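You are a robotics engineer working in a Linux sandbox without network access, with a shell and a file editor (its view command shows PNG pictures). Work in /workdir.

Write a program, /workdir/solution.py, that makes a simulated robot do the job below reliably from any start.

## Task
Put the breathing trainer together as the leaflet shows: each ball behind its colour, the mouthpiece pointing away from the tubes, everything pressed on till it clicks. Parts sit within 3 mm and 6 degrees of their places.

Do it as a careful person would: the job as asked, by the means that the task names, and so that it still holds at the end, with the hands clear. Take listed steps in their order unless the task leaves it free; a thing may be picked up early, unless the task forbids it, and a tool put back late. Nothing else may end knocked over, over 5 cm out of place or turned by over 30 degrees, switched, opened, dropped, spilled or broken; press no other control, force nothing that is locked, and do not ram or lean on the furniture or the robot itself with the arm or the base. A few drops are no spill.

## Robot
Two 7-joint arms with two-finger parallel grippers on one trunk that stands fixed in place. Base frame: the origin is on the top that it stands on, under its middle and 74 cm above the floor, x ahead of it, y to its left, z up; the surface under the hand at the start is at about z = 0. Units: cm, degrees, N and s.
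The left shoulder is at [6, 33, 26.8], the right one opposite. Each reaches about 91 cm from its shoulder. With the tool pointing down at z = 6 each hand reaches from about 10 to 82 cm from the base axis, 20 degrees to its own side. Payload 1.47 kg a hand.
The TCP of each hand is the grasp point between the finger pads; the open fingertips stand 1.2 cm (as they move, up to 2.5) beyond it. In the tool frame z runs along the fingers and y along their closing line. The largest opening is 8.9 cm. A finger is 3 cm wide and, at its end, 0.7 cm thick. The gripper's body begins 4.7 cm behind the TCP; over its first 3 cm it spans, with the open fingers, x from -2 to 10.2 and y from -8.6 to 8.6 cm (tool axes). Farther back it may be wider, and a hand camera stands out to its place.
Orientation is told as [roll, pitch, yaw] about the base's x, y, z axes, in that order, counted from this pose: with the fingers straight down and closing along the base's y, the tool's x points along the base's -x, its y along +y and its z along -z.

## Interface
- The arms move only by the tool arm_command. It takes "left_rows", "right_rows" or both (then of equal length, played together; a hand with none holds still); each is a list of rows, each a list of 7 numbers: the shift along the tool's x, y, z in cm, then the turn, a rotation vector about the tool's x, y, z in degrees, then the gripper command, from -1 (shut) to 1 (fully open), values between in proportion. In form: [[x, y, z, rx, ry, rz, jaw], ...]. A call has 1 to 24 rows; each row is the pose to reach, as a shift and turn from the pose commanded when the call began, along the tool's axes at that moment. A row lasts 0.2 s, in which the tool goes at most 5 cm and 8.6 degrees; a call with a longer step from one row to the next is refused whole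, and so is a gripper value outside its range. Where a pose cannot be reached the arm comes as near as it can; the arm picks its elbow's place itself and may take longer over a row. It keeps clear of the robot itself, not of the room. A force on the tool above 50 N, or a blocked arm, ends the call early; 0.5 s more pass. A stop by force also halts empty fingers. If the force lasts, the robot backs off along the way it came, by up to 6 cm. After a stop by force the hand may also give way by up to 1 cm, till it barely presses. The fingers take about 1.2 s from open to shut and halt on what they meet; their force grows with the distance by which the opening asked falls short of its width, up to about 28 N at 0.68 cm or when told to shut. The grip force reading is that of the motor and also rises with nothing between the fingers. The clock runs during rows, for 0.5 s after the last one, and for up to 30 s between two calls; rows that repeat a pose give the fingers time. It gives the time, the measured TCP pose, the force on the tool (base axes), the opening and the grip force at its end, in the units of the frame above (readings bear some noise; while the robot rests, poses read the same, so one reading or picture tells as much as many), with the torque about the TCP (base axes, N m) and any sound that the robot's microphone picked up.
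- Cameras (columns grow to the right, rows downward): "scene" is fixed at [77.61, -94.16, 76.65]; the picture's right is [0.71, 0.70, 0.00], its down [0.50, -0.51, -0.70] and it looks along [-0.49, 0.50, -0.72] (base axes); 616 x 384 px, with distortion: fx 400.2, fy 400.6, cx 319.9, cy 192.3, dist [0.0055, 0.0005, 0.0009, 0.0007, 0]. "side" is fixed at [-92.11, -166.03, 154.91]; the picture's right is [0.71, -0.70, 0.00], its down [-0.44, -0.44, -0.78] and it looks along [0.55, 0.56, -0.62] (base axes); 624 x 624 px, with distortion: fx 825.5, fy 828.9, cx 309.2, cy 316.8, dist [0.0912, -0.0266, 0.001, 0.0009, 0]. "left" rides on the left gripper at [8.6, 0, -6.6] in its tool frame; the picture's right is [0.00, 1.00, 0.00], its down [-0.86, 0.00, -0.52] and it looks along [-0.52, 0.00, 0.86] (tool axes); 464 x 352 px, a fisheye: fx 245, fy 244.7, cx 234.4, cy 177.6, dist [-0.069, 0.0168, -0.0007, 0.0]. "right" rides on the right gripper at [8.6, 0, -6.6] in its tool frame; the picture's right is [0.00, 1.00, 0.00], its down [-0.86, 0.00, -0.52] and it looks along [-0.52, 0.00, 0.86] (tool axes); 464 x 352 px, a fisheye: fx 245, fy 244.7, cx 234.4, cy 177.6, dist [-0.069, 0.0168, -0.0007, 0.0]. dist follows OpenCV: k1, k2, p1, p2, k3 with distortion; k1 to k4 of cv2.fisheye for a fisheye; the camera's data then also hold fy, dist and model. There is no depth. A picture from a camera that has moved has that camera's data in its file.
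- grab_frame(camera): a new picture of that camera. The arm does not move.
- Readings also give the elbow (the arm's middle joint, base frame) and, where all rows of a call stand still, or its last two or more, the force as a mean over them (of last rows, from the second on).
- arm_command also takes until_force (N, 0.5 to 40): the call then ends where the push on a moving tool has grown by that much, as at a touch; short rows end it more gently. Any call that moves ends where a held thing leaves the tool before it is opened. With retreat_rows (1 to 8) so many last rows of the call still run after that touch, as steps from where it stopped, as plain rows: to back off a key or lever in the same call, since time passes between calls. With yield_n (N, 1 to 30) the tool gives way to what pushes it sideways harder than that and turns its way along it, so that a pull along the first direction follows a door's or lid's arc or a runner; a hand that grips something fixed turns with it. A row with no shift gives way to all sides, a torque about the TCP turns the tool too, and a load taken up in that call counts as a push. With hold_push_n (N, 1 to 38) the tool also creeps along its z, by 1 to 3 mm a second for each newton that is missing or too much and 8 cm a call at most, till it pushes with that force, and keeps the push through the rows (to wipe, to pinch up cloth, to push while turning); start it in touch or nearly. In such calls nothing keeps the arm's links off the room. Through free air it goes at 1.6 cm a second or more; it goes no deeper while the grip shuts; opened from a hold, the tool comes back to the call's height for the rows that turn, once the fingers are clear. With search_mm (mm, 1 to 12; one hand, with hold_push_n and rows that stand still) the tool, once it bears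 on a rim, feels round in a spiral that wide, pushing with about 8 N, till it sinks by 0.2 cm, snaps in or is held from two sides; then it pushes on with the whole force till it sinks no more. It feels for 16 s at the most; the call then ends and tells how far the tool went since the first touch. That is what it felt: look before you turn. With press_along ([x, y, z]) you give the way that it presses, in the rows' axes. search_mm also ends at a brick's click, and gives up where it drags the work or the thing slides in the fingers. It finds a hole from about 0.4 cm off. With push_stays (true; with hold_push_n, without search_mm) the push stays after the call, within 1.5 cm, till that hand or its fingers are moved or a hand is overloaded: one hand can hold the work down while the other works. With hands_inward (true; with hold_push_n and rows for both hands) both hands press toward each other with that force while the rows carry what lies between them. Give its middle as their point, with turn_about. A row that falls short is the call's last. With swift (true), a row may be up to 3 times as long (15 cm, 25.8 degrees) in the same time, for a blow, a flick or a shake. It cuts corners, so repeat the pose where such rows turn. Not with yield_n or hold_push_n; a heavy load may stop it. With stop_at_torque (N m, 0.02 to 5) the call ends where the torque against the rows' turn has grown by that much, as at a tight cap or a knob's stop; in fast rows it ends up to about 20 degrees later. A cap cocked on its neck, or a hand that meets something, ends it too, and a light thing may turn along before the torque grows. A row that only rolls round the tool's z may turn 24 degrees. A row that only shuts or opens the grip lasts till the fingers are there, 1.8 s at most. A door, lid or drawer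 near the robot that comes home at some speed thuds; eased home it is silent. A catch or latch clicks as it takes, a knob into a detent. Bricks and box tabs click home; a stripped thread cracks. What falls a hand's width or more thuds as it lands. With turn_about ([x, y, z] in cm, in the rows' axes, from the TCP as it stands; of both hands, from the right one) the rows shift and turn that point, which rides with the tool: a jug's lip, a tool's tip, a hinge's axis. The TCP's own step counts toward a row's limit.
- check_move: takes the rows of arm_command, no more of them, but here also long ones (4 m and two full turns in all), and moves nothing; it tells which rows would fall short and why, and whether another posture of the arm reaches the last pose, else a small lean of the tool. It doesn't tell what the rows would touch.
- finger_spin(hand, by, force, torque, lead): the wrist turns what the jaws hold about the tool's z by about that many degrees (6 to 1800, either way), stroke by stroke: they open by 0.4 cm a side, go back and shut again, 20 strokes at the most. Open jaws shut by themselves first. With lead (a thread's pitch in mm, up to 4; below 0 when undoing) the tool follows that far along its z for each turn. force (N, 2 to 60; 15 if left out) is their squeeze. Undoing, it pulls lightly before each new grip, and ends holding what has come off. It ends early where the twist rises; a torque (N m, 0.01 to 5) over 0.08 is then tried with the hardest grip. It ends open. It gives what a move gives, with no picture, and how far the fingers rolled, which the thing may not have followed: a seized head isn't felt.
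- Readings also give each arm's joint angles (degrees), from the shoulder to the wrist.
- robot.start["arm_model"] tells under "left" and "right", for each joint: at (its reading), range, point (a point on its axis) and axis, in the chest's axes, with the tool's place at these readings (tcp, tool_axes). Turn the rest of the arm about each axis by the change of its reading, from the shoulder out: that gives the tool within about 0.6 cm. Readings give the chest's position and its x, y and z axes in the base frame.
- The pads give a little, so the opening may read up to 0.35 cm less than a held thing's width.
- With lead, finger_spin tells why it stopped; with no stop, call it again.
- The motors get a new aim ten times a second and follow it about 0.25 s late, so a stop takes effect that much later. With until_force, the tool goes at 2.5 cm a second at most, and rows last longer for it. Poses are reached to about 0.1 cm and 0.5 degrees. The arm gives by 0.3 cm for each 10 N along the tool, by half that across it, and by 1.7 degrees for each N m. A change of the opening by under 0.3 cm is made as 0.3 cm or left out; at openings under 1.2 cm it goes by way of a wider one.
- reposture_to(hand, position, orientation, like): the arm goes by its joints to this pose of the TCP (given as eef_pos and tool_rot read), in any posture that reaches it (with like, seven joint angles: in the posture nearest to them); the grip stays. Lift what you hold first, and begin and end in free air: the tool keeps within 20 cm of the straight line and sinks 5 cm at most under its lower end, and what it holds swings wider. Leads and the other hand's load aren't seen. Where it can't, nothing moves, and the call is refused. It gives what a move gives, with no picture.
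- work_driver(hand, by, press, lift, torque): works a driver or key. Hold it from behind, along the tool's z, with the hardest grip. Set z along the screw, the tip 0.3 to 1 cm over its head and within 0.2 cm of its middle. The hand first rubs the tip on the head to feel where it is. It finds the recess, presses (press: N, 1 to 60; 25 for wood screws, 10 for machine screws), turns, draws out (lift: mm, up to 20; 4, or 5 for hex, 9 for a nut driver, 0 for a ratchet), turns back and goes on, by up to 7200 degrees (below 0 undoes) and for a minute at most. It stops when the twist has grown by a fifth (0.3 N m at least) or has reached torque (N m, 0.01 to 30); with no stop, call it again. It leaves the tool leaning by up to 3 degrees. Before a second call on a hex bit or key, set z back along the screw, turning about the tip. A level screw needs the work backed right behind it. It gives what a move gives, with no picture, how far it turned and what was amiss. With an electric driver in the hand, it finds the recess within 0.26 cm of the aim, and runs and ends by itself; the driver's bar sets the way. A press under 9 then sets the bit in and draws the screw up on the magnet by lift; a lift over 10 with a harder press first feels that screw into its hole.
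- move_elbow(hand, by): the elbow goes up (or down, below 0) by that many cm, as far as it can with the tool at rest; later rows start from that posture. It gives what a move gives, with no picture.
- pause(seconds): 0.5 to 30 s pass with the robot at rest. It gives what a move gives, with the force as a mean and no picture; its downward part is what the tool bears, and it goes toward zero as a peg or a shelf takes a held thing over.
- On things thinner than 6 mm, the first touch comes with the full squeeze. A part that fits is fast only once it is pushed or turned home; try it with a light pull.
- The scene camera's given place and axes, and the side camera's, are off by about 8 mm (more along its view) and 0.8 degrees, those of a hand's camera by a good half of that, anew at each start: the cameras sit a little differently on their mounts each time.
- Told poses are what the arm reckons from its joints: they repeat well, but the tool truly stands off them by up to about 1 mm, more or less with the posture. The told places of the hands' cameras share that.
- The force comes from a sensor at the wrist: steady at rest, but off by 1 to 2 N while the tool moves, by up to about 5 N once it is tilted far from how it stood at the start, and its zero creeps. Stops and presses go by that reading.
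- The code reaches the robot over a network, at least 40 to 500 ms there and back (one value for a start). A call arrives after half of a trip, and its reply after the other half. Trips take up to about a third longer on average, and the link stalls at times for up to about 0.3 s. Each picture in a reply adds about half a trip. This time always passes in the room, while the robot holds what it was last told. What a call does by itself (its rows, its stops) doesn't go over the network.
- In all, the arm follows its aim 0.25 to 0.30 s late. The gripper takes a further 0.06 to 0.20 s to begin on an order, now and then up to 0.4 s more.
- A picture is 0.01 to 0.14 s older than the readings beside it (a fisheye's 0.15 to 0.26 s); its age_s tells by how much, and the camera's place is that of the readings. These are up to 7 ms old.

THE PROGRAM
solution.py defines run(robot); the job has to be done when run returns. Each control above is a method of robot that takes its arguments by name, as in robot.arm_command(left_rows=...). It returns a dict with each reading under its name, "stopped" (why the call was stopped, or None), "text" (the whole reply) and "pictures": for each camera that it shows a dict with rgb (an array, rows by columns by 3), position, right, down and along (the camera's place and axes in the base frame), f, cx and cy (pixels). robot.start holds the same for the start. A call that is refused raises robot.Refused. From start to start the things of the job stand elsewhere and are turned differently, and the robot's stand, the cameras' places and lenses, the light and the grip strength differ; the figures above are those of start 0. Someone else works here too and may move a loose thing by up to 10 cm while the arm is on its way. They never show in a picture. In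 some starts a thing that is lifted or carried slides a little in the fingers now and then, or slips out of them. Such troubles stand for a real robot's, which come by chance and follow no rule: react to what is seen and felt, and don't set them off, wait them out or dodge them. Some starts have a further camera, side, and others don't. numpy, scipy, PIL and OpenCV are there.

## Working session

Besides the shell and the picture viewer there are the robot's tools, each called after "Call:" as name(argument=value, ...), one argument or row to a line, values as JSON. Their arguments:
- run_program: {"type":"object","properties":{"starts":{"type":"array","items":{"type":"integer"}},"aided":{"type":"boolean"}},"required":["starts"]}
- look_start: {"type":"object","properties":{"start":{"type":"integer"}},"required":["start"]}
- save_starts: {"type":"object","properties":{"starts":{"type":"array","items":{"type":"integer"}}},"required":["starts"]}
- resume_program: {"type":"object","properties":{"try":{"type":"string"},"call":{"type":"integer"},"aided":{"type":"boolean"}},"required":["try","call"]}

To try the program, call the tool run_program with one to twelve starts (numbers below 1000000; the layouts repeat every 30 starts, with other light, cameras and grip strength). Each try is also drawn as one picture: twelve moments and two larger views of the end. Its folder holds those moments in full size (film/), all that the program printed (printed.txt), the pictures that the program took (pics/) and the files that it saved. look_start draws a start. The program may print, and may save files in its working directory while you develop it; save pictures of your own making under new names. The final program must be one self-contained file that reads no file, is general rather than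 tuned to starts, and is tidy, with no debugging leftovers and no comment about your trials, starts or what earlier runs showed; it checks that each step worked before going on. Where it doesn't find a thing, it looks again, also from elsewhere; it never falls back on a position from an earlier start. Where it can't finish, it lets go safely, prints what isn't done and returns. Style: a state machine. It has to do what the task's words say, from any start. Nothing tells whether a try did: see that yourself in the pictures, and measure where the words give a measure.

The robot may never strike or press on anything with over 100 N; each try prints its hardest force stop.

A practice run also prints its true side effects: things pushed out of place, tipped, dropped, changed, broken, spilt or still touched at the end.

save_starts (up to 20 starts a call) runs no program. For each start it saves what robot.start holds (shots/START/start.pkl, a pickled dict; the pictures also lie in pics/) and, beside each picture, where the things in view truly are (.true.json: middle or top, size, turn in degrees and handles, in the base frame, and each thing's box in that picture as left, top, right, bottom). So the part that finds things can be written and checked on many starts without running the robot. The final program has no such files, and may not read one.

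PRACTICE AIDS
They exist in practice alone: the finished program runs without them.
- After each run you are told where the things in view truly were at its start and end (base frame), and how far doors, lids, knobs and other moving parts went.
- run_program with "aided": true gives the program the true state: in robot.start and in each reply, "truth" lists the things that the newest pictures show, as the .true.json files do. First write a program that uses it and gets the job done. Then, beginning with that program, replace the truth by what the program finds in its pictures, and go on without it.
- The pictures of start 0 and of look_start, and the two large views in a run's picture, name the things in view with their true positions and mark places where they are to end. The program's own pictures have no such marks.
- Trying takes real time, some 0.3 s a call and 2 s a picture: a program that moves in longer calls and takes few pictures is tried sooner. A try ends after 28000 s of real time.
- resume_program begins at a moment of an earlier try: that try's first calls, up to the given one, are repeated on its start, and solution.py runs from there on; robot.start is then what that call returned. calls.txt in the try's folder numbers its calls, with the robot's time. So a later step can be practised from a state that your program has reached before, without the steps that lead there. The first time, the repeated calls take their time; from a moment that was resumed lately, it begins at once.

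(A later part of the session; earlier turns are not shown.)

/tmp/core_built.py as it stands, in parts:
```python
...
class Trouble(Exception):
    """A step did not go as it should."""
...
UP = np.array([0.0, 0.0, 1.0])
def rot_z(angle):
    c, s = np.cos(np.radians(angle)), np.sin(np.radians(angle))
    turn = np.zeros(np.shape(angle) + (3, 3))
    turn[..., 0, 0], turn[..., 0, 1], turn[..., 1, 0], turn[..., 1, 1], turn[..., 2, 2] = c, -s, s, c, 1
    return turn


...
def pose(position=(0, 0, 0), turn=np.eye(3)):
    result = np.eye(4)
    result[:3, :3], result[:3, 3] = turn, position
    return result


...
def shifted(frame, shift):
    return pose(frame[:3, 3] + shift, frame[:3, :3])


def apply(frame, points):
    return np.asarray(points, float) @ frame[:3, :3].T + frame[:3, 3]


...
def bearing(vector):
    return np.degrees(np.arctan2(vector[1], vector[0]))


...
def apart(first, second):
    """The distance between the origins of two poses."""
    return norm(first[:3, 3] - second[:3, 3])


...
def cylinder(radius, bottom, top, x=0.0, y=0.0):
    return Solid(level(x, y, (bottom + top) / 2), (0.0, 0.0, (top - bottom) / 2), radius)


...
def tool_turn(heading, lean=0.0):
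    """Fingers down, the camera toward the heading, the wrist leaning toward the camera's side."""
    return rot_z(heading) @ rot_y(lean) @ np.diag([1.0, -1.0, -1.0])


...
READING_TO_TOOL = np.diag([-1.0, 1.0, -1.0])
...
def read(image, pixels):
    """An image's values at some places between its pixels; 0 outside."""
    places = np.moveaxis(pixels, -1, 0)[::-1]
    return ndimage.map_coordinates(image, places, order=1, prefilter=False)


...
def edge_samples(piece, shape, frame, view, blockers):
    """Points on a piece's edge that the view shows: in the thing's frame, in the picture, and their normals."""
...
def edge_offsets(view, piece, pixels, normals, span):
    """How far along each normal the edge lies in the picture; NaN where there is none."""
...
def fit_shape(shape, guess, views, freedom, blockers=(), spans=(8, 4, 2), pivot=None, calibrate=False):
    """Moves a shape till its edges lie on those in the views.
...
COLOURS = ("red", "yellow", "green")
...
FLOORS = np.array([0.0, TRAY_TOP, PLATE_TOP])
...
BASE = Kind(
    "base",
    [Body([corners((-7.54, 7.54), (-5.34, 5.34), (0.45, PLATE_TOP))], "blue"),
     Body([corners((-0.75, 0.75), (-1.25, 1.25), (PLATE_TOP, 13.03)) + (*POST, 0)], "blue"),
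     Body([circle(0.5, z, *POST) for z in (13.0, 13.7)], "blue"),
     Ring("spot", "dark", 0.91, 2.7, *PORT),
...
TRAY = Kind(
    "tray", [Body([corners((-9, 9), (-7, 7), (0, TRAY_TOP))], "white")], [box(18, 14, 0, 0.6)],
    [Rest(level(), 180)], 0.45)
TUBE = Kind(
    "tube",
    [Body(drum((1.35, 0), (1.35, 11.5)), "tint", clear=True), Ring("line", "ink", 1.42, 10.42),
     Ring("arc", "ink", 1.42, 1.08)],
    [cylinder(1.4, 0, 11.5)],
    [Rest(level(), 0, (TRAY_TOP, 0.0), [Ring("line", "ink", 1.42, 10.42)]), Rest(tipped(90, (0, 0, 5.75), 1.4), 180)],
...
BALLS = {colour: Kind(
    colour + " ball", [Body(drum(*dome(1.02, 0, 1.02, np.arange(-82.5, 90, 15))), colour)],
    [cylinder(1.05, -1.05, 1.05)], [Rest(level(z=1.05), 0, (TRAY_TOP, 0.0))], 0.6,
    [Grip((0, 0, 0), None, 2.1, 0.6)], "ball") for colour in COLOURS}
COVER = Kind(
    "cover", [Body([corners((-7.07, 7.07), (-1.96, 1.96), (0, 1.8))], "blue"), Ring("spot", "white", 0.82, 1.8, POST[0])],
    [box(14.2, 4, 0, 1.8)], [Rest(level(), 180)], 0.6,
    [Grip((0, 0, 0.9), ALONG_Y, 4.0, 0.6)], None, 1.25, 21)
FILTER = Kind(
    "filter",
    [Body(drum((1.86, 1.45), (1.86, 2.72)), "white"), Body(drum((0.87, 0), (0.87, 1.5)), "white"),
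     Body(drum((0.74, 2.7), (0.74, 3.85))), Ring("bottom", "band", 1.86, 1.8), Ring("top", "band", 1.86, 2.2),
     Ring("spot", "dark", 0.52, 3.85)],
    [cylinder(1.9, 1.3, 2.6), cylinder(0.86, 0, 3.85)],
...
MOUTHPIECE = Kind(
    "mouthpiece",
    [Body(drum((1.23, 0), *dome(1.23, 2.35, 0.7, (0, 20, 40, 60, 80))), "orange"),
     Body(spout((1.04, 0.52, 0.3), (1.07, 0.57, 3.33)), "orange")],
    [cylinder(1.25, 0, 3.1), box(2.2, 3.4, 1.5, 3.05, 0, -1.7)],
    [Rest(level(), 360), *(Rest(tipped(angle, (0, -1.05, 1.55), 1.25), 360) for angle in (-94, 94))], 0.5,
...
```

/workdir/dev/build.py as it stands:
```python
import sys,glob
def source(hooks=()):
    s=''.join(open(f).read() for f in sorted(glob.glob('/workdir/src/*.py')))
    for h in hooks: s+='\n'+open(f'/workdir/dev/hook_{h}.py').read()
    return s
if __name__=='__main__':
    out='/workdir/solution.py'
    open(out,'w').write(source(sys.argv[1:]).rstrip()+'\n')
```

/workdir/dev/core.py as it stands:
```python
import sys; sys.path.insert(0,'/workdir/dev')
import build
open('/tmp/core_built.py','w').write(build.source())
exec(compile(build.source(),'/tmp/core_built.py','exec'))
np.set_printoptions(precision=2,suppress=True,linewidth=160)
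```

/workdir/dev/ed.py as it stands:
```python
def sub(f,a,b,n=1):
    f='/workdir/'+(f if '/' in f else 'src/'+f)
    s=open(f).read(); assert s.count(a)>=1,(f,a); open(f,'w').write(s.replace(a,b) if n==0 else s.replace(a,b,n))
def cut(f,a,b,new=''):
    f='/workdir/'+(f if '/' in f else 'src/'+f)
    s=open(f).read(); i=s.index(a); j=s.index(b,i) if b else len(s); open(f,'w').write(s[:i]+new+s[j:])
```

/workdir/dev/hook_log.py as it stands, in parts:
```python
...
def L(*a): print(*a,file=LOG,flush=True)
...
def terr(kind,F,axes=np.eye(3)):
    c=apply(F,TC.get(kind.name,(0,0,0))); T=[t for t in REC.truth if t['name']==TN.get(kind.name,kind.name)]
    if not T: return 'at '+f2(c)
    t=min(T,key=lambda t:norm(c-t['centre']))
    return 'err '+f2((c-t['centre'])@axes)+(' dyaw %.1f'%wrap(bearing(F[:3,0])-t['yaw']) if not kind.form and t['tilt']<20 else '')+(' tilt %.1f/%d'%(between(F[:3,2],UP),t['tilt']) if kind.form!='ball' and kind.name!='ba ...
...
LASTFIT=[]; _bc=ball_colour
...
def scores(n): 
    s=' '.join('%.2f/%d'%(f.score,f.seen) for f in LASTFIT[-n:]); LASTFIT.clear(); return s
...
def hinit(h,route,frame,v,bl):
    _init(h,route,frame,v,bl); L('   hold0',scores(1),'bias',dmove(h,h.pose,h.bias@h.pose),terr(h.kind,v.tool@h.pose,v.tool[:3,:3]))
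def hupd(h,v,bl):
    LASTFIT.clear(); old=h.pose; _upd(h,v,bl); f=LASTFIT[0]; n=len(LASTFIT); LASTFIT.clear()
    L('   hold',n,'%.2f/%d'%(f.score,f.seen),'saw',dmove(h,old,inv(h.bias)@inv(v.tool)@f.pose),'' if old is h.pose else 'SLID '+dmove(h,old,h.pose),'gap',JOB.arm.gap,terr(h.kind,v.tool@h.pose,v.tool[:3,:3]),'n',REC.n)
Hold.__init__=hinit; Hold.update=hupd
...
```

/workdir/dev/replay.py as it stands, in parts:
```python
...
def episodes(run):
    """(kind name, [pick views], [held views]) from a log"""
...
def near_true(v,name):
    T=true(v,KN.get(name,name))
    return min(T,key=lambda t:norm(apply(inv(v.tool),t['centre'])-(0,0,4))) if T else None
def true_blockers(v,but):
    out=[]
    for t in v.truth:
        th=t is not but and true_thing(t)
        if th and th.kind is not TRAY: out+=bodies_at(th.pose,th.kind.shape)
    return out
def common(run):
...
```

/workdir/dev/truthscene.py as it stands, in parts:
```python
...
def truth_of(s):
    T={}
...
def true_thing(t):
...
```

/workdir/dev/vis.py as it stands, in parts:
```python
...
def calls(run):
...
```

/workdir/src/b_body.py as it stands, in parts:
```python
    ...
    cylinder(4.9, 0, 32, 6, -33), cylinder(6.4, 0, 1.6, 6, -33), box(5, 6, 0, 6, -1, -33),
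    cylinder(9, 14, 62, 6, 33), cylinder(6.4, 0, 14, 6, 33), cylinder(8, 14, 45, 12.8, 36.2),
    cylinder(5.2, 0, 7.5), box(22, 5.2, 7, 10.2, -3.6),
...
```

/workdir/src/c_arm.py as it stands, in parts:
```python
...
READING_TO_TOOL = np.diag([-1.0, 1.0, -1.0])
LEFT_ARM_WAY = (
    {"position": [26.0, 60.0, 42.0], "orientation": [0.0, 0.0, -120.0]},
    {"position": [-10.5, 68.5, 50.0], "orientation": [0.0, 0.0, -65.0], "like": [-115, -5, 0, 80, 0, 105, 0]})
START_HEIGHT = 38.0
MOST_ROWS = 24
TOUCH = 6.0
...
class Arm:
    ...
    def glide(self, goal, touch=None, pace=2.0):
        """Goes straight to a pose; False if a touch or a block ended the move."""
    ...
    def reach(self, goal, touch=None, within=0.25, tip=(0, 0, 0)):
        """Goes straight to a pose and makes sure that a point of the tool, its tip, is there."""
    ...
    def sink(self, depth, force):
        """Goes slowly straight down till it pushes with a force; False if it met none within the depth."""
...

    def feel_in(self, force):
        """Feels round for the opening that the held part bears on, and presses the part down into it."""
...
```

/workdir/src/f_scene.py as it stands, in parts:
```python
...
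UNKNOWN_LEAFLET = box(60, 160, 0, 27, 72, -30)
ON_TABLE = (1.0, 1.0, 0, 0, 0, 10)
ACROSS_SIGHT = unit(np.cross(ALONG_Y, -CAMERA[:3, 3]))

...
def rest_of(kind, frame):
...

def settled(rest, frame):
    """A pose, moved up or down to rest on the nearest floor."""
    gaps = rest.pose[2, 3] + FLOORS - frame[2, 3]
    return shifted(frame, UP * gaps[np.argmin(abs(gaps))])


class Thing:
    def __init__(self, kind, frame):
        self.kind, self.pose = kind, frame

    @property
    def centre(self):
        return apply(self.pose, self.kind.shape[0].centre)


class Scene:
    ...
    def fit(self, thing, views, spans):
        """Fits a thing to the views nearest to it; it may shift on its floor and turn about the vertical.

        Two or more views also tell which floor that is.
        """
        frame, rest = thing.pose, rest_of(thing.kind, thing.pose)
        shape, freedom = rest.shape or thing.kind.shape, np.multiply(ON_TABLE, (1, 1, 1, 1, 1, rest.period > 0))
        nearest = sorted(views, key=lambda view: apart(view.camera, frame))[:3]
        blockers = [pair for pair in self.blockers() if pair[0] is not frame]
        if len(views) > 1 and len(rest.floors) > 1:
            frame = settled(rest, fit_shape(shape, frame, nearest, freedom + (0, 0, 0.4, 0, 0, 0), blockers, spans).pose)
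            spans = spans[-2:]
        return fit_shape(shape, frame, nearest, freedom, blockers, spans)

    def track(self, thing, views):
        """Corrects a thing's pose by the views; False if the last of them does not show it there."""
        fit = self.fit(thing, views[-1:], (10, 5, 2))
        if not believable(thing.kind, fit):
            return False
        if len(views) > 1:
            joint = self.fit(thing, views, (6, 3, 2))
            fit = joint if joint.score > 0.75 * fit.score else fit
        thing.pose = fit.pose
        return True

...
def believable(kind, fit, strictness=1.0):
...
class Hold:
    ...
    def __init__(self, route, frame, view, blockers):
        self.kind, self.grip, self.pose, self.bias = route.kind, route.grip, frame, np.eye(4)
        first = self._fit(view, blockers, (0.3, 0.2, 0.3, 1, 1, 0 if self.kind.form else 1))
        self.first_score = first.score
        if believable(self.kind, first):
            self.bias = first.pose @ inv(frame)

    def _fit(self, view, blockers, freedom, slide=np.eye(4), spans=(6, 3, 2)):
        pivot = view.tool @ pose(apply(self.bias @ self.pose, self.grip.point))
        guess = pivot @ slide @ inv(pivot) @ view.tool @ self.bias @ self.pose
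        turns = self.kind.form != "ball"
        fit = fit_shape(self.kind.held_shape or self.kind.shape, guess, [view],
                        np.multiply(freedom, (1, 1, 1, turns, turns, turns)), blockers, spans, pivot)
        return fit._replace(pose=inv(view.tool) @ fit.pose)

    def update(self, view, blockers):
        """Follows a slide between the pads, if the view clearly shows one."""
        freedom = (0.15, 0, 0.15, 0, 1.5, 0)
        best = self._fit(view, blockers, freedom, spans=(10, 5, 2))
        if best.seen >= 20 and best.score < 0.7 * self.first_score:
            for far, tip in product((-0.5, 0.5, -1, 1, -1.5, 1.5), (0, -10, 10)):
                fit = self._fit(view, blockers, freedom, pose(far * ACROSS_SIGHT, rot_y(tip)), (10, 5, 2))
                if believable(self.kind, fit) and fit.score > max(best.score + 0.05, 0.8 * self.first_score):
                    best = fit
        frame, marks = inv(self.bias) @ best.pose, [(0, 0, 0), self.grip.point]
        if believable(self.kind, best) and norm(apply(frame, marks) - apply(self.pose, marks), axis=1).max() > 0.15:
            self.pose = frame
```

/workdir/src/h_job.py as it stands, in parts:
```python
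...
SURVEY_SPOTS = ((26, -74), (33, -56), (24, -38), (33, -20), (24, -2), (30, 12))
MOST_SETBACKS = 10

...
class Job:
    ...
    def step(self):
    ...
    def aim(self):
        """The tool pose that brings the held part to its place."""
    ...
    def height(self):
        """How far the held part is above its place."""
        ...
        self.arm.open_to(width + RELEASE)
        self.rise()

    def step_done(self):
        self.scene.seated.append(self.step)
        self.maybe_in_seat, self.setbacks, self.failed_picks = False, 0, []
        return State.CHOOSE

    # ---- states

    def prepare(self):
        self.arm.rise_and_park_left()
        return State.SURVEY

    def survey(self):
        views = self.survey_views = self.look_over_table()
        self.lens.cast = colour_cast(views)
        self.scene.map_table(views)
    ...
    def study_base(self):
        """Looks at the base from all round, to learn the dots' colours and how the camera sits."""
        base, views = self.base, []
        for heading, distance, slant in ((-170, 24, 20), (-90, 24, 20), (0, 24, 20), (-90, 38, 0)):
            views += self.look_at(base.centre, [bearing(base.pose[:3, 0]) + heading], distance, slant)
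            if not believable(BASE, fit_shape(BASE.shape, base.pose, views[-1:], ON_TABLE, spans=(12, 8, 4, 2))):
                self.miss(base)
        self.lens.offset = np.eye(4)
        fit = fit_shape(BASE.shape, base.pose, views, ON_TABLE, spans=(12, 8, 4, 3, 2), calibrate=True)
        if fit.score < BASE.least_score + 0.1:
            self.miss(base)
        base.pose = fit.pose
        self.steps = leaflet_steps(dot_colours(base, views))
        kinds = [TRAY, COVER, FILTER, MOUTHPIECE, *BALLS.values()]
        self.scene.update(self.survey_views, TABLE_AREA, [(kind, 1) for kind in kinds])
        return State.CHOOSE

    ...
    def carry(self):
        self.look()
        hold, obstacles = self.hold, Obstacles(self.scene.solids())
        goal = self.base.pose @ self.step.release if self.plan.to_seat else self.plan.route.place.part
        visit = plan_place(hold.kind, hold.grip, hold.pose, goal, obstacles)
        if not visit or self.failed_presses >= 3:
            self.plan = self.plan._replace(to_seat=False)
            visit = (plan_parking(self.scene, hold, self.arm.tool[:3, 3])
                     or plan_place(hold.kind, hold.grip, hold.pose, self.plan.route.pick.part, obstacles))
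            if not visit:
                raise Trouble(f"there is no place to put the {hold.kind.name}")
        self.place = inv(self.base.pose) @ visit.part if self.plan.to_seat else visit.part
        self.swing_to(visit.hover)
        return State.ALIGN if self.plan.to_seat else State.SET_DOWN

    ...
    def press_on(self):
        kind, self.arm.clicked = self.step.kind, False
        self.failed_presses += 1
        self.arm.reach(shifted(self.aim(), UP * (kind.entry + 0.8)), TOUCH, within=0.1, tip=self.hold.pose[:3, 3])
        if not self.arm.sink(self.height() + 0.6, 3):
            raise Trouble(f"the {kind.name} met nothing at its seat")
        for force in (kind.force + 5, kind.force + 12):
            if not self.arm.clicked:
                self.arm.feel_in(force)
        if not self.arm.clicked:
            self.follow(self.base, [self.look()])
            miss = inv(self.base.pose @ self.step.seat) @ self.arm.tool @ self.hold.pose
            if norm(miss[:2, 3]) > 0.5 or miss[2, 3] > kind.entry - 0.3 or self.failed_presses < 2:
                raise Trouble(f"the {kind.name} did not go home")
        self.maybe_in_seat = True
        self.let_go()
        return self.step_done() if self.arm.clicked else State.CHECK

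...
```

```bash
cd /workdir && cat > dev/hook_search.py <<'E'
def run(robot):
    ims=[]
    for lean,head in((60,100),(60,40)):
        turn=tool_turn(head+180,lean)
        r=robot.reposture_to(hand='right',position=[25.,-5.,50.],orientation=Rotation.from_matrix(turn@READING_TO_TOOL).as_euler('xyz',degrees=True).tolist())
        robot.pause(seconds=.5); r=robot.grab_frame(camera='right'); ims.append(r['pictures']['right']['rgb'][::-1,::-1]); print([(t['name'],t.get('centre'),t.get('size')) for t in r['truth'] if t.get('centre',[0,0])[1]>25])
    ims.append(robot.grab_frame(camera='left')['pictures']['left']['rgb'])
    cv2.imwrite('look.png',np.hstack(ims)[...,::-1])
E
python3 dev/build.py search
```

```text
(no output)
```

Call:
resume_program(
  try="016_start57",
  call=4,
  aided=true,
)

```text
start 57: the program ran to its end; ended at 17 s after 7 calls; force stops 1, the hardest at 50 N; side effects: none; picture: runs/017_start57/film.png
truly, at the start (base frame, cm): trainer base middle [19.9, -54.1, 6.9], turned -11.0 degrees; red ball middle [24.3, -38.4, 1.7], turned -157.0 degrees; yellow ball middle [19.6, -27.4, 1.7], turned -157.0 degrees; green ball middle [21.9, -32.9, 1.7], turned -157.0 degrees; clear tube middle [27.0, -24.3, 6.4], turned -157.0 degrees; clear tube middle [29.3, -29.8, 6.4], turned -157.0 degrees; clear tube middle [31.6, -35.3, 6.4], turned -157.0 degrees; trainer cover middle [36.6, -58.6, 0.9], turned 76.0 degrees; air filter middle [4.9, -61.1, 1.9], turned -143.0 degrees; mouthpiece middle [20.6, -78.4, 1.6], turned -86.0 degrees; lead chart middle [54.1, 11.0, 8.9], turned -90.0 degrees; red lead middle [33.4, -6.3, 0.2]; blue lead middle [33.5, -15.3, 0.2]; pad board middle [25.5, 11.0, 1.4], turned -90.0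 degrees; filter holder middle [22.0, -69.0, 0.5], turned -90.0 degrees; red plug middle [18.7, -4.0, 0.6], turned -90.0 degrees
truly, at the end (base frame, cm): trainer base middle [19.9, -54.1, 6.9], turned -11.0 degrees; red ball middle [24.3, -38.4, 1.7], turned -157.0 degrees; yellow ball middle [19.6, -27.4, 1.7], turned -157.0 degrees; green ball middle [21.9, -32.9, 1.7], turned -157.0 degrees; clear tube middle [27.0, -24.3, 6.4], turned -157.0 degrees; clear tube middle [29.3, -29.8, 6.4], turned -157.0 degrees; clear tube middle [31.6, -35.3, 6.4], turned -157.0 degrees; trainer cover middle [36.6, -58.6, 0.9], turned 76.0 degrees; air filter middle [4.9, -61.1, 1.9], turned -143.0 degrees; mouthpiece middle [20.6, -78.4, 1.6], turned -86.0 degrees
[]
[]
```

View /workdir/runs/017_start57/look.png

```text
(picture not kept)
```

```bash
cd /workdir/dev && python3 - <<'E'
from truthscene import *
print([(s,[tuple(t['centre'][:2]) for t in truth_of(s) if t['name']=='filter holder'][:1]) for s in range(30)])
E
cat > t.py <<'E'
from replay import *
import os
K={'tube':TUBE,'cover':COVER,'filter':FILTER,'mouthpiece':MOUTHPIECE,**{c+' ball':BALLS[c] for c in COLOURS}}
for run in sorted(r for r in os.listdir('/workdir/runs') if r[:3] in('013','016') and os.path.exists(f'/workdir/runs/{r}/calls.pkl')):
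    for name,P,H in episodes(run):
        if name!='tube': continue
        v=H[0]; t=near_true(v,name)
        if not t: continue
        th=true_thing(t); bl=true_blockers(v,t); S=TUBE.held_shape
        f=fit_shape(S,shifted(th.pose,common(run)*(1,1,0)),[v],(.3,.3,.1,1,1,0),bl); h=inv(v.tool)@f.pose; c0=apply(inv(v.tool),t['centre']); out=[]
        for v in H[1:7]:
            t=near_true(v,name)
            if not t: continue
            bl=true_blockers(v,t); pts,px,n=edge_samples(S[0],S,v.tool@h,v,bl); o=edge_offsets(v,S[0],px,n,4); c=apply(inv(v.tool),t['centre'])
            out.append('%.1f:%.2f'%(norm(c-c0),np.mean(np.nan_to_num(abs(o),nan=9)<1)))
        print(run[-8:],'%.2f'%f.score,' '.join(out))
E
python3 t.py
```

```text
[(0, [(27.0, -64.0)]), (1, [(27.0, -64.0)]), (2, []), (3, []), (4, []), (5, [(22.0, -29.0)]), (6, [(27.0, -64.0)]), (7, [(27.0, -24.0)]), (8, []), (9, [(22.0, -49.0)]), (10, []), (11, []), (12, [(22.0, -69.0)]), (13, [(27.0, -64.0)]), (14, []), (15, [(22.0, -29.0)]), (16, []), (17, [(22.0, -69.0)]), (18, [(22.0, -29.0)]), (19, [(27.0, -54.0)]), (20, []), (21, [(27.0, -54.0)]), (22, [(22.0, -39.0)]), (23, [(27.0, -59.0)]), (24, [(27.0, -44.0)]), (25, [(27.0, -64.0)]), (26, []), (27, []), (28, [(27.0, -54.0)]), (29, [(27.0, -59.0)])]
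_start31 0.75 0.1:0.91 0.2:0.95 0.2:0.93 0.1:0.95 0.2:0.93 0.1:0.93
_start31 0.97 0.1:0.95 0.1:0.95 0.1:0.98 0.2:0.42 0.2:0.42 0.1:0.26
_start31 0.89 0.1:0.80 0.2:0.93 0.2:0.93 0.2:0.76 0.3:0.73 0.3:0.64
_start32 0.96 0.0:0.94 0.2:0.83 0.1:0.64 0.2:0.66 0.1:0.92 0.1:0.91
_start34 0.91 0.1:0.67 0.1:0.94 0.1:0.92
_start34 0.94 0.1:0.81 0.1:0.87 0.1:0.83
_start34 0.91 0.1:0.94 0.3:0.98 0.3:0.79
_start46 0.93 0.0:0.82 0.1:0.84 0.1:0.88
_start46 0.89 0.1:0.89 0.1:0.91 0.1:0.87 0.2:0.46 0.2:0.44 0.1:0.43
_start46 0.86 0.1:0.38 0.2:0.50 0.2:0.84
_start49 0.91 0.1:0.94 0.2:0.92 0.2:0.96
_start49 0.92 0.0:0.95 0.1:0.93 0.1:0.91 0.1:0.29 0.1:0.23 0.1:0.38
_start49 0.86 0.1:0.94 0.2:0.00 0.2:0.02 0.3:0.00 0.2:0.00 0.3:0.00
_start57 0.85 0.1:0.86 0.2:0.46 0.1:0.46 0.3:0.43 0.3:0.46 0.3:0.43
_start34 0.90 0.1:0.60 0.1:0.96 0.1:0.94
_start34 0.95 0.1:0.85 0.1:0.89 0.1:0.89
_start34 0.85 0.0:0.90 0.3:0.94 0.3:0.58
_start46 0.91 0.0:0.83 0.1:0.94 0.1:0.90 0.3:0.00 0.3:0.00 0.3:0.00
_start46 0.84 0.1:0.82 0.1:0.88 0.1:0.90 0.3:0.02 0.3:0.00 0.5:0.02
_start46 0.80 0.1:0.83 0.0:0.87 0.1:0.85
_start49 0.91 0.1:0.90 0.1:0.92 0.1:0.94
_start49 0.92 0.1:0.90 0.2:0.94 0.2:0.94 0.5:0.13 0.5:0.08 0.5:0.06
_start57 0.80 0.1:0.86 0.2:0.88 0.2:0.88 0.6:0.04 0.6:0.04 0.4:0.13
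_start57 0.95 0.0:0.88 0.1:0.88 0.1:0.88
_start57 0.81 0.0:0.80 0.2:0.38 0.3:0.43
```

```bash
cd /workdir/dev && python3 - <<'E'
from ed import *
cut('c_arm.py','LEFT_ARM_WAY = (','START_HEIGHT','''# The left arm folds up and turns round to the back, where it leaves the right one the most room.
LEFT_ARM_WAY = (
    {"position": [26.0, 58.0, 42.0], "orientation": [0.0, 0.0, -120.0]},
    {"position": [1.7, 57.0, 46.0], "orientation": [0.0, 0.0, -80.0], "like": [-100, -45, 0, 120, 0, 105, 0]},
    {"position": [-33.0, 47.0, 46.0], "orientation": [0.0, 0.0, -20.0], "like": [-160, -8, 0, 85, 0, 105, 0]})
''')
sub('b_body.py','cylinder(9, 14, 62, 6, 33), cylinder(6.4, 0, 14, 6, 33), cylinder(8, 14, 45, 12.8, 36.2),','cylinder(9, 14, 62, 6, 33), cylinder(6.4, 0, 14, 6, 33), cylinder(8, 14, 45, 8.6, 40),')
sub('f_scene.py','ON_TABLE = (1.0, 1.0, 0, 0, 0, 10)\n','ON_FLOOR = np.array([1.0, 1.0, 0, 0, 0, 10])\nNEAR_FLOOR = ON_FLOOR + (0, 0, 0.4, 0, 0, 0)\n')
cut('f_scene.py','def settled','class Thing','''def settled(kind, frame):
    """A pose, moved up or down to rest on the nearest floor."""
    floors = FLOORS[:1] if kind is BASE or kind is TRAY else FLOORS
    gaps = rest_of(kind, frame).pose[2, 3] + floors - frame[2, 3]
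    return shifted(frame, UP * gaps[np.argmin(abs(gaps))])


''')
cut('f_scene.py','        frame, rest = thing.pose','    def track','''        kind, rest = thing.kind, rest_of(thing.kind, thing.pose)
        shape, spins = rest.shape or kind.shape, (1, 1, 1, 1, 1, rest.period > 0)
        nearest = sorted(views, key=lambda view: apart(view.camera, thing.pose))[:3]
        blockers = [pair for pair in self.blockers() if pair[0] is not thing.pose]
        if len(views) == 1 and kind is not BASE:
            return fit_shape(shape, thing.pose, nearest, ON_FLOOR * spins, blockers, spans)
        free = fit_shape(shape, thing.pose, nearest, NEAR_FLOOR * spins, blockers, spans)
        if not believable(kind, free, 0.6):
            return free
        resting = fit_shape(shape, settled(kind, free.pose), nearest, ON_FLOOR * spins, blockers, spans[-2:])
        return free._replace(pose=resting.pose)

''')
sub('h_job.py','views[-1:], ON_TABLE, spans','views[-1:], NEAR_FLOOR, spans')
sub('h_job.py','views, ON_TABLE, spans','views, ON_FLOOR, spans')
# hold: only refit when the main edge has moved
sub('f_scene.py','''            self.bias = first.pose @ inv(frame)
''','''            self.bias = first.pose @ inv(frame)
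        self.first_match = self._match(view, blockers) or 1.0

    def _match(self, view, blockers):
        """The share of the part's main edge that is still in its place in the picture; None if it is hidden."""
        piece, frame = self.shape[0], view.tool @ self.bias @ self.pose
        _, pixels, normals = edge_samples(piece, self.shape, frame, view, blockers)
        return np.mean(abs(edge_offsets(view, piece, pixels, normals, 3)) < 1.2) if len(pixels) > 10 else None
''')
sub('f_scene.py','''        first = self._fit(view''','''        self.shape = self.kind.held_shape or self.kind.shape
        first = self._fit(view''')
sub('f_scene.py','''fit_shape(self.kind.held_shape or self.kind.shape, guess, [view],
                        np.multiply(freedom, (1, 1, 1, turns, turns, turns)), blockers, spans, pivot)''','''fit_shape(self.shape, guess, [view], np.multiply(freedom, (1, 1, 1, turns, turns, turns)),
                        blockers, spans, pivot)''')
sub('f_scene.py','''        freedom = (0.15, 0, 0.15, 0, 1.5, 0)
''','''        match = self._match(view, blockers)
        if match is None or match > self.first_match * (0.55 if self.kind.held_shape else 0.85):
            return
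        freedom = (0.15, 0, 0.15, 0, 1.5, 0)
''')
sub('h_job.py','MOST_SETBACKS = 10','''# Where to feel for a seat's opening: along and across the pads, which hold a part true only across.
PROBES = ((0, 0), (0.3, 0), (-0.3, 0), (0, 0.27), (0, -0.27), (0.6, 0), (-0.6, 0), (0.35, 0.3), (-0.35, -0.3),
          (0.35, -0.3), (-0.35, 0.3))
MOST_SETBACKS = 10''')
sub('h_job.py','''    # ---- states
''','''    def press_home(self, force):
        if not self.arm.clicked:
            self.arm.sink(max(self.height(), 0) + 0.1, force)

    def feel_into_seat(self):
        """Lowers the held part at one spot after another till it goes into its seat. Where it dips, it is pressed."""
        kind, rim = self.step.kind, None
        along, across = rot_z(bearing(self.aim()[:3, 1]) - 90).T[:2]
        for x, y in PROBES:
            over = shifted(self.aim(), x * along + y * across + UP * max(kind.entry + 0.7, (rim or 0) + 0.3))
            self.arm.reach(over, TOUCH, within=0.1, tip=self.hold.pose[:3, 3])
            if not self.arm.sink(self.height() + 0.6, TOUCH):
                raise Trouble(f"the {kind.name} met nothing at its seat")
            touch = self.height()
            if rim is None or touch < rim - 0.08:
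                self.press_home(kind.force + 4)
                if self.arm.clicked or self.height() < max(kind.entry, rim or 0) - 0.35:
                    return
            rim = max(touch, rim or touch)
            self.arm.glide(shifted(self.arm.tool, UP * (rim + 0.4 - self.height())))
        raise Trouble(f"the {kind.name} did not find its seat")

    # ---- states
''')
cut('h_job.py','        self.arm.reach(shifted(self.aim(), UP * (kind.entry + 0.8))','        if not self.arm.clicked:\n            self.follow','''        self.feel_into_seat()
        if not self.arm.clicked:
            self.arm.feel_in(kind.force + 5)
        self.press_home(kind.force + 12)
''')
sub('h_job.py','self.failed_presses >= 3','self.failed_presses >= 2')
sub('dev/hook_log.py','''LASTFIT.clear(); old=h.pose; _upd(h,v,bl); f=LASTFIT[0]; n=len(LASTFIT); LASTFIT.clear()
''','''LASTFIT.clear(); old=h.pose; m=h._match(v,bl); _upd(h,v,bl); n=len(LASTFIT)
    if not n: return L('   hold same',m and '%.2f'%m,terr(h.kind,v.tool@h.pose,v.tool[:3,:3]),'n',REC.n)
    f=LASTFIT[0]; LASTFIT.clear(); n=(n,round(float(m),2))
''')
sub('dev/hook_log.py',"L('   hold0',scores(1),","L('   hold0',scores(1),'%.2f'%h.first_match,")
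E
cd .. && python3 dev/build.py log; cat > dev/sum.py <<'E'
import sys,glob,re
for d in sorted(glob.glob(f'/workdir/runs/{sys.argv[1]}*')):
    try: L=open(d+'/log.txt').read().split('\n')
    except FileNotFoundError: continue
    out=[]; 
    for l in L:
        m=re.match(r"   plan \('([a-z ]+)', (\w+)",l)
        if m: out.append('| '+m[1][:3]+('' if m[2]=='True' else '>'))
        m=re.match(r'   (sink|feel) (True |False )?(\[.*?\]|\d+) short \[(.*?)\]',l)
        if m and '2.50' not in m[3]: out.append(('f' if m[1]=='feel' else 'P' if float(m[3].strip('[]').split()[1])>10 else 't')+('%.2f'%float(m[4].split()[2]))+('*' if 'snap' in l else ''))
        if 'SLID' in l: out.append('SLID')
        if '!!' in l: out.append('!!'+re.sub(r'Trouble (the )?','',l[6:].split('|')[0]).strip()[:38]+'@'+re.search(r'call (\d+)',l)[1])
    print(d.split('/')[-1],' '.join(out)[:int(sys.argv[2]) if len(sys.argv)>2 else 900])
E
```

```text
(no output)
```

Call:
run_program(
  starts=[31,32,49,57,37,56],
  aided=true,
)

```text
start 31: the program ran to its end; ended at 600 s after 373 calls; force stops 0; side effects: none; picture: runs/018_start31/film.png
truly, at the start (base frame, cm): trainer base middle [15.2, -50.3, 6.9], turned -56.0 degrees; red ball middle [26.8, -30.6, 1.7], turned 151.0 degrees; yellow ball middle [32.6, -20.1, 1.7], turned 151.0 degrees; green ball middle [29.7, -25.4, 1.7], turned 151.0 degrees; clear tube middle [39.6, -24.0, 6.4], turned 151.0 degrees; clear tube middle [36.7, -29.3, 6.4], turned 151.0 degrees; clear tube middle [33.8, -34.5, 6.4], turned 151.0 degrees; trainer cover middle [33.4, -53.0, 0.9], turned 72.0 degrees; air filter middle [19.8, -63.8, 1.9], turned 168.0 degrees; mouthpiece middle [33.2, -72.8, 1.6], turned -99.0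 degrees; red lead middle [38.4, -1.3, 0.2]; blue lead middle [38.5, -10.3, 0.2]; lead chart middle [59.1, 16.0, 8.9], turned -90.0 degrees; filter holder middle [27.0, -64.0, 0.5], turned -90.0 degrees; red plug middle [23.7, -3.6, 0.6], turned -90.0 degrees; red plug middle [23.7, 1.0, 0.6], turned -90.0 degrees
truly, at the end (base frame, cm): trainer base middle [15.5, -50.8, 6.9], turned -54.0 degrees; red ball middle [14.6, -45.4, 2.7], turned 103.0 degrees; yellow ball middle [16.8, -48.5, 2.7], turned 60.0 degrees; green ball middle [19.0, -51.6, 2.7], turned 50.0 degrees; clear tube middle [19.0, -51.6, 7.4], turned -158.0 degrees; clear tube middle [16.8, -48.5, 7.4], turned 82.0 degrees; clear tube middle [14.6, -45.4, 7.4], turned 82.0 degrees; trainer cover middle [17.4, -49.4, 13.4], turned -54.0 degrees; air filter middle [15.8, -56.5, 3.5], turned 114.0 degrees; mouthpiece middle [15.0, -57.1, 6.1], turned -55.0 degrees; filter holder middle [27.0, -64.0, 0.5], turned -90.0 degrees; peg drainer middle [33.2, -27.3, 1.0], turned -119.0 degrees
press_on: the tube did not find its seat
The breathing trainer is put together.

start 32: the program ran to its end; ended at 551 s after 336 calls; force stops 0; side effects: none; picture: runs/018_start32/film.png
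truly, at the start (base frame, cm): trainer base middle [16.8, -8.2, 6.9], turned 12.0 degrees; red ball middle [21.9, 7.5, 1.7], turned -149.0 degrees; yellow ball middle [15.7, 17.8, 1.7], turned -149.0 degrees; green ball middle [18.8, 12.6, 1.7], turned -149.0 degrees; clear tube middle [22.6, 21.9, 6.4], turned -149.0 degrees; clear tube middle [25.7, 16.7, 6.4], turned -149.0 degrees; clear tube middle [28.8, 11.6, 6.4], turned -149.0 degrees; trainer cover middle [28.4, -25.0, 0.9], turned 89.0 degrees; air filter middle [2.2, -15.9, 1.9], turned 179.0 degrees; mouthpiece middle [16.4, -20.8, 1.2], turned 8.0 degrees; leaflet middle [49.9, -15.1, 13.3], turned -91.0 degrees; blue lead middle [33.5, 34.7, 0.2]; filter holder middle [22.0, -19.0, 0.5], turned -90.0 degrees; red lead middle [33.4, 43.7, 0.2]; peg drainer middle [22.3, 14.7, 1.0], turned -59.0 degrees; blue plug middle [18.7, 32.4, 0.6], turned -90.0 degrees
truly, at the end (base frame, cm): trainer base middle [16.8, -8.2, 6.9], turned 10.0 degrees; red ball middle [11.6, -6.6, 2.7], turned -88.0 degrees; yellow ball middle [15.3, -5.9, 2.7], turned -40.0 degrees; green ball middle [19.0, -5.4, 2.7], turned -86.0 degrees; clear tube middle [19.1, -5.3, 7.4], turned 56.0 degrees; clear tube middle [15.3, -6.0, 7.4], turned 101.0 degrees; clear tube middle [11.6, -6.7, 7.4], turned -66.0 degrees; trainer cover middle [16.4, -5.7, 13.4], turned 9.0 degrees; air filter middle [2.2, -15.8, 1.9], turned 179.0 degrees; mouthpiece middle [16.4, -20.8, 1.2], turned 8.0 degrees; filter holder middle [22.0, -19.0, 0.5], turned -90.0 degrees; peg drainer middle [22.2, 14.7, 1.0], turned -59.0 degrees
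press_on: the tube did not find its seat
carry: there is no clear way for the arm
carry: there is no clear way for the arm
carry: there is no clear way for the arm
carry: there is no clear way for the arm
carry: there is no clear way for the arm
carry: there is no clear way for the arm
carry: there is no clear way for the arm
carry: there is no clear way for the arm
carry: there is no clear way for the arm
carry: there is no clear way for the arm
carry: there is no clear way for the arm
Not done: filter, mouthpiece

start 49: the program ran to its end; ended at 646 s after 403 calls; force stops 0; side effects: none; picture: runs/018_start49/film.png
truly, at the start (base frame, cm): trainer base middle [23.5, -39.9, 6.9], turned -149.0 degrees; red ball middle [17.5, -23.7, 1.7], turned -163.0 degrees; yellow ball middle [13.8, -12.1, 1.7], turned -162.0 degrees; green ball middle [24.0, -24.4, 1.7], turned -74.0 degrees; clear tube middle [21.4, -9.7, 6.4], turned -162.0 degrees; clear tube middle [23.3, -15.4, 6.4], turned -162.0 degrees; clear tube middle [25.1, -21.1, 6.4], turned -162.0 degrees; trainer cover middle [38.4, -48.9, 0.9], turned 105.0 degrees; air filter middle [37.5, -36.9, 1.9], turned 158.0 degrees; mouthpiece middle [18.6, -55.1, 1.2], turned 56.0 degrees; blue lead middle [38.5, -0.3, 0.2]; leaflet middle [58.8, -38.5, 13.3], turned -86.0 degrees; red lead middle [38.4, 8.7, 0.2]; filter holder middle [27.0, -54.0, 0.5], turned -90.0 degrees; blue plug middle [23.7, -2.6, 0.6], turned -90.0 degrees; blue plug middle [23.7, 2.0, 0.6], turned -90.0 degrees
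truly, at the end (base frame, cm): trainer base middle [8.9, -62.5, 6.9], turned 151.0 degrees; red ball middle [12.1, -66.9, 2.7], turned 173.0 degrees; yellow ball middle [8.8, -65.2, 2.7], turned -153.0 degrees; green ball middle [5.4, -63.4, 2.7], turned -154.0 degrees; clear tube middle [5.4, -63.3, 7.4], turned 169.0 degrees; clear tube middle [8.7, -65.1, 7.4], turned -76.0 degrees; clear tube middle [12.1, -66.9, 7.4], turned -44.0 degrees; trainer cover middle [7.8, -64.6, 13.4], turned 150.0 degrees; air filter middle [6.2, -57.5, 3.5], turned -113.0 degrees; mouthpiece middle [6.7, -56.6, 6.0], turned 151.0 degrees; filter holder middle [27.0, -54.0, 0.5], turned -90.0 degrees
pick: the hand met something on its way down
The breathing trainer is put together.

start 57: the program ran to its end; ended at 1034 s after 728 calls; force stops 0; side effects: none; picture: runs/018_start57/film.png
truly, at the start (base frame, cm): trainer base middle [19.9, -54.1, 6.9], turned -11.0 degrees; red ball middle [24.3, -38.4, 1.7], turned -157.0 degrees; yellow ball middle [19.6, -27.4, 1.7], turned -157.0 degrees; green ball middle [21.9, -32.9, 1.7], turned -157.0 degrees; clear tube middle [27.0, -24.3, 6.4], turned -157.0 degrees; clear tube middle [29.3, -29.8, 6.4], turned -157.0 degrees; clear tube middle [31.6, -35.3, 6.4], turned -157.0 degrees; trainer cover middle [36.6, -58.6, 0.9], turned 76.0 degrees; air filter middle [4.9, -61.1, 1.9], turned -143.0 degrees; mouthpiece middle [20.6, -78.4, 1.6], turned -86.0 degrees; lead chart middle [54.1, 11.0, 8.9], turned -90.0 degrees; red lead middle [33.4, -6.3, 0.2]; blue lead middle [33.5, -15.3, 0.2]; pad board middle [25.5, 11.0, 1.4], turned -90.0 degrees; filter holder middle [22.0, -69.0, 0.5],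 turned -90.0 degrees; red plug middle [18.7, -4.0, 0.6], turned -90.0 degrees
truly, at the end (base frame, cm): trainer base middle [21.4, -52.8, 6.9], turned -8.0 degrees; red ball middle [16.9, -49.8, 2.7], turned 92.0 degrees; yellow ball middle [20.7, -50.3, 2.7], turned -133.0 degrees; green ball middle [24.5, -50.7, 2.7], turned -126.0 degrees; clear tube middle [24.4, -50.8, 7.4], turned -180.0 degrees; clear tube middle [20.6, -50.3, 7.4], turned 135.0 degrees; clear tube middle [16.9, -49.7, 7.4], turned -9.0 degrees; trainer cover middle [21.7, -50.4, 13.4], turned -7.0 degrees; air filter middle [25.7, -56.4, 3.5], turned -120.0 degrees; mouthpiece middle [25.2, -57.9, 6.1], turned -25.0 degrees; peg drainer middle [25.6, -31.4, 1.0], turned -67.0 degrees; blue plug middle [18.7, -17.6, 0.6], turned -90.0 degrees; blue plug middle [18.7, -13.0, 0.6], turned -90.0 degrees; blue lead middle [33.5, -15.3, 0.2]; red plug middle [18.7, -8.6, 0.6], turned -90.0 degrees; filter holder middle [22.0, -69.0, 0.5], turned -90.0 degrees
press_on: the mouthpiece did not go home
find: there is no clear way for the arm
find: there is no clear way for the arm
find: there is no clear way for the arm
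find: there is no clear way for the arm
find: there is no clear way for the arm
find: there is no clear way for the arm
find: there is no clear way for the arm
find: there is no clear way for the arm
find: there is no clear way for the arm
find: there is no clear way for the arm
Not done: mouthpiece

start 37: the program ran to its end; ended at 821 s after 426 calls; force stops 0; side effects: none; picture: runs/018_start37/film.png
truly, at the start (base frame, cm): trainer base middle [30.0, -4.5, 6.9], turned 179.0 degrees; red ball middle [23.0, 6.0, 1.7], turned 180.0 degrees; yellow ball middle [23.0, 18.0, 1.7], turned 180.0 degrees; green ball middle [23.0, 12.0, 1.7], turned 180.0 degrees; clear tube middle [31.0, 18.0, 6.4], turned 180.0 degrees; clear tube middle [31.0, 12.0, 6.4], turned 180.0 degrees; clear tube middle [31.0, 6.0, 6.4], turned 180.0 degrees; trainer cover middle [38.2, -24.1, 0.9], turned -104.0 degrees; air filter middle [11.5, -7.5, 1.9], turned -80.0 degrees; mouthpiece middle [21.4, -16.3, 1.2], turned 101.0 degrees; leaflet middle [59.3, -19.5, 13.3], turned -92.0 degrees; filter holder middle [27.0, -24.0, 0.5], turned -90.0 degrees; peg drainer middle [27.0, 12.0, 1.0], turned -90.0 degrees; blue plug middle [23.7, 27.4, 0.6], turned -90.0 degrees; blue lead middle [38.5, 29.7, 0.2]; blue plug middle [23.7, 32.0, 0.6], turned -90.0 degrees
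truly, at the end (base frame, cm): trainer base middle [26.8, -36.0, 6.9], turned 149.0 degrees; red ball middle [29.7, -40.5, 2.7], turned -132.0 degrees; yellow ball middle [26.4, -38.6, 2.7], turned 147.0 degrees; green ball middle [23.2, -36.7, 2.7], turned 165.0 degrees; clear tube middle [26.5, -38.6, 7.4], turned -31.0 degrees; clear tube middle [29.8, -40.6, 7.4], turned 60.0 degrees; clear tube middle [23.2, -36.7, 7.4], turned 89.0 degrees; trainer cover middle [25.5, -38.1, 13.4], turned 150.0 degrees; air filter middle [24.2, -31.0, 3.5], turned -66.0 degrees; mouthpiece middle [21.2, -16.5, 1.2], turned 100.0 degrees; filter holder middle [27.0, -24.0, 0.5], turned -90.0 degrees; peg drainer middle [27.0, 11.9, 1.0], turned -90.0 degrees; leaflet middle [59.3, -19.5, 13.3], turned -92.0 degrees
pick: the tube is not where it was
choose: the tube is not where it was
choose: the tube is not where it was
pick: the tube is not where it was
pick: the tube is not where it was
carry: there is no place to put the mouthpiece
carry: there is no place to put the mouthpiece
carry: there is no place to put the mouthpiece
carry: there is no place to put the mouthpiece
carry: there is no place to put the mouthpiece
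carry: there is no place to put the mouthpiece
carry: there is no place to put the mouthpiece
carry: there is no place to put the mouthpiece
carry: there is no place to put the mouthpiece
carry: there is no place to put the mouthpiece
carry: there is no place to put the mouthpiece
Not done: mouthpiece

start 56: the program ran to its end; ended at 840 s after 423 calls; force stops 0; side effects: none; picture: runs/018_start56/film.png
truly, at the start (base frame, cm): trainer base middle [22.4, -52.2, 6.9], turned -163.0 degrees; red ball middle [21.3, -43.1, 1.1], turned 175.0 degrees; yellow ball middle [21.9, -19.3, 1.7], turned 178.0 degrees; green ball middle [21.7, -25.3, 1.7], turned 178.0 degrees; clear tube middle [29.9, -19.6, 6.4], turned 178.0 degrees; clear tube middle [29.7, -25.6, 6.4], turned 178.0 degrees; clear tube middle [29.5, -31.6, 6.4], turned 178.0 degrees; trainer cover middle [43.8, -76.2, 0.9], turned -167.0 degrees; air filter middle [38.7, -55.4, 1.9], turned 40.0 degrees; mouthpiece middle [15.7, -67.6, 1.2], turned 8.0 degrees; red lead middle [38.4, -1.3, 0.2]; blue lead middle [38.4, -10.3, 0.2]; lead chart middle [59.1, 16.0, 8.9], turned -90.0 degrees; filter holder middle [27.0, -64.0, 0.5], turned -90.0 degrees; red plug middle [23.7, -3.6, 0.6], turned -90.0 degrees; red plug middle [23.7, 1.0, 0.6], turned -90.0 degrees
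truly, at the end (base frame, cm): trainer base middle [3.1, -63.0, 6.9], turned 91.0 degrees; red ball middle [21.3, -43.1, 1.1], turned 175.0 degrees; yellow ball middle [21.9, -19.3, 1.7], turned 178.0 degrees; green ball middle [21.7, -25.3, 1.7], turned 178.0 degrees; clear tube middle [29.9, -19.6, 6.4], turned 178.0 degrees; clear tube middle [0.7, -64.1, 7.4], turned 45.0 degrees; clear tube middle [0.7, -67.9, 7.4], turned 64.0 degrees; trainer cover middle [43.8, -76.2, 0.9], turned -167.0 degrees; air filter middle [38.7, -55.4, 1.9], turned 40.0 degrees; mouthpiece middle [15.7, -67.6, 1.2], turned 8.0 degrees; filter holder middle [27.0, -64.0, 0.5], turned -90.0 degrees; leaflet middle [55.8, -40.0, 13.3], turned -83.0 degrees
align: the part slipped out of the fingers
pick: the tube is not where it was
pick: the tube is not where it was
pick: the tube is not where it was
pick: the tube is not where it was
pick: the tube is not where it was
pick: the tube is not where it was
pick: the tube is not where it was
pick: the tube is not where it was
pick: the tube is not where it was
Not done: tube behind the green dot, red ball, yellow ball, green ball, cover, filter, mouthpiece
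```

```bash
cd /workdir && python3 dev/sum.py 018
```

```text
018_start31 | tub SLID t0.45 P-0.10* | tub SLID t0.51 P0.57 t0.51 t0.54 t0.50 t0.54 t0.51 t0.55 t0.50 t0.56 t0.54 t0.55 !!tube did not find its seat@127 SLID t0.52 P-0.09* | tub t0.54 P0.03* | red | yel | gre SLID SLID | cov SLID t0.44 P0.15 f0.04* | fil t0.94 P0.03* | mou t0.99 P0.04*
018_start32 | tub t0.66 P0.63 t0.63 t0.66 t0.68 t0.64 t0.66 t0.65 t0.67 t0.66 t0.65 t0.67 !!tube did not find its seat@100 t0.50 P-0.05* | tub t0.60 P0.04* | tub t0.70 P0.69 t0.69 t0.11 P0.00* | red SLID | yel | gre | cov t0.63 P0.59 f-0.03* | fil !!there is no clear way for the arm@313 !!there is no clear way for the arm@315 !!there is no clear way for the arm@317 !!there is no clear way for the arm@319 !!there is no clear way for the arm@321 !!there is no clear way for the arm@323 !!there is no clear way for the arm@325 !!there is no clear way for the arm@327 !!there is no clear way for the arm@329 !!there is no clear way for the arm@331 !!there is no clear way for the arm@333
018_start37 | tub t0.09 P-0.02* | tub t0.10 P-0.00* | tub !!tube is not where it was@99 !!tube is not where it was@123 !!tube is not where it was@147 | tub !!tube is not where it was@178 | bas> | tub> !!tube is not where it was@213 | tub t0.11 P-0.02* | red | yel | gre | cov t0.10 P0.10 f0.00* | fil t0.91 P0.03* | mou> !!there is no place to put the mouthpiec@403 !!there is no place to put the mouthpiec@405 !!there is no place to put the mouthpiec@407 !!there is no place to put the mouthpiec@409 !!there is no place to put the mouthpiec@411 !!there is no place to put the mouthpiec@413 !!there is no place to put the mouthpiec@415 !!there is no place to put the mouthpiec@417 !!there is no place to put the mouthpiec@419 !!there is no place to put the mouthpiec@421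 !!there is no place to put the mouthpiec@423
018_start49 | bas> | tub t0.67 P0.64 t0.70 t0.66 t0.13 P-0.02* | tub t0.53 P0.01* | tub t0.15 P0.03* | red | yel SLID | gre !!hand met something on its way down@230 | gre | cov t0.17 P0.05* | fil t1.13 P0.17 f0.14 P-0.33* | mou> | mou t0.96 P0.51 f0.02*
018_start56 | bas> | tub !!Dropped the part slipped out of the fi@86 P15.53* | tub SLID SLID t0.54 P-0.01* | bas> | tub> !!tube is not where it was@156 | tub !!tube is not where it was@197 | bas> | tub> !!tube is not where it was@232 | tub !!tube is not where it was@263 | tub !!tube is not where it was@294 | tub !!tube is not where it was@328 | tub !!tube is not where it was@360 | tub !!tube is not where it was@391 | tub !!tube is not where it was@422
018_start57 | tub t0.52 P0.03* | tub t0.12 P-0.06* | tub t0.15 P0.03* | red | yel | gre SLID | cov t0.51 P0.47 f0.05* | fil t0.18 P0.06* | mou t0.92 P0.41 f0.51 P-0.01 !!mouthpiece did not go home@302 t0.36 P-0.11 f-0.13 P-0.09 !!there is no clear way for the arm@367 !!there is no clear way for the arm@407 !!there is no clear way for the arm@447 !!there is no clear way for the arm@487 !!there is no clear way for the arm@527 !!there is no clear way for the arm@567 !!there is no clear way for the arm@607 !!there is no clear way for the arm@647 !!there is no clear way for the arm@687 !!there is no clear way for the arm@727
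```

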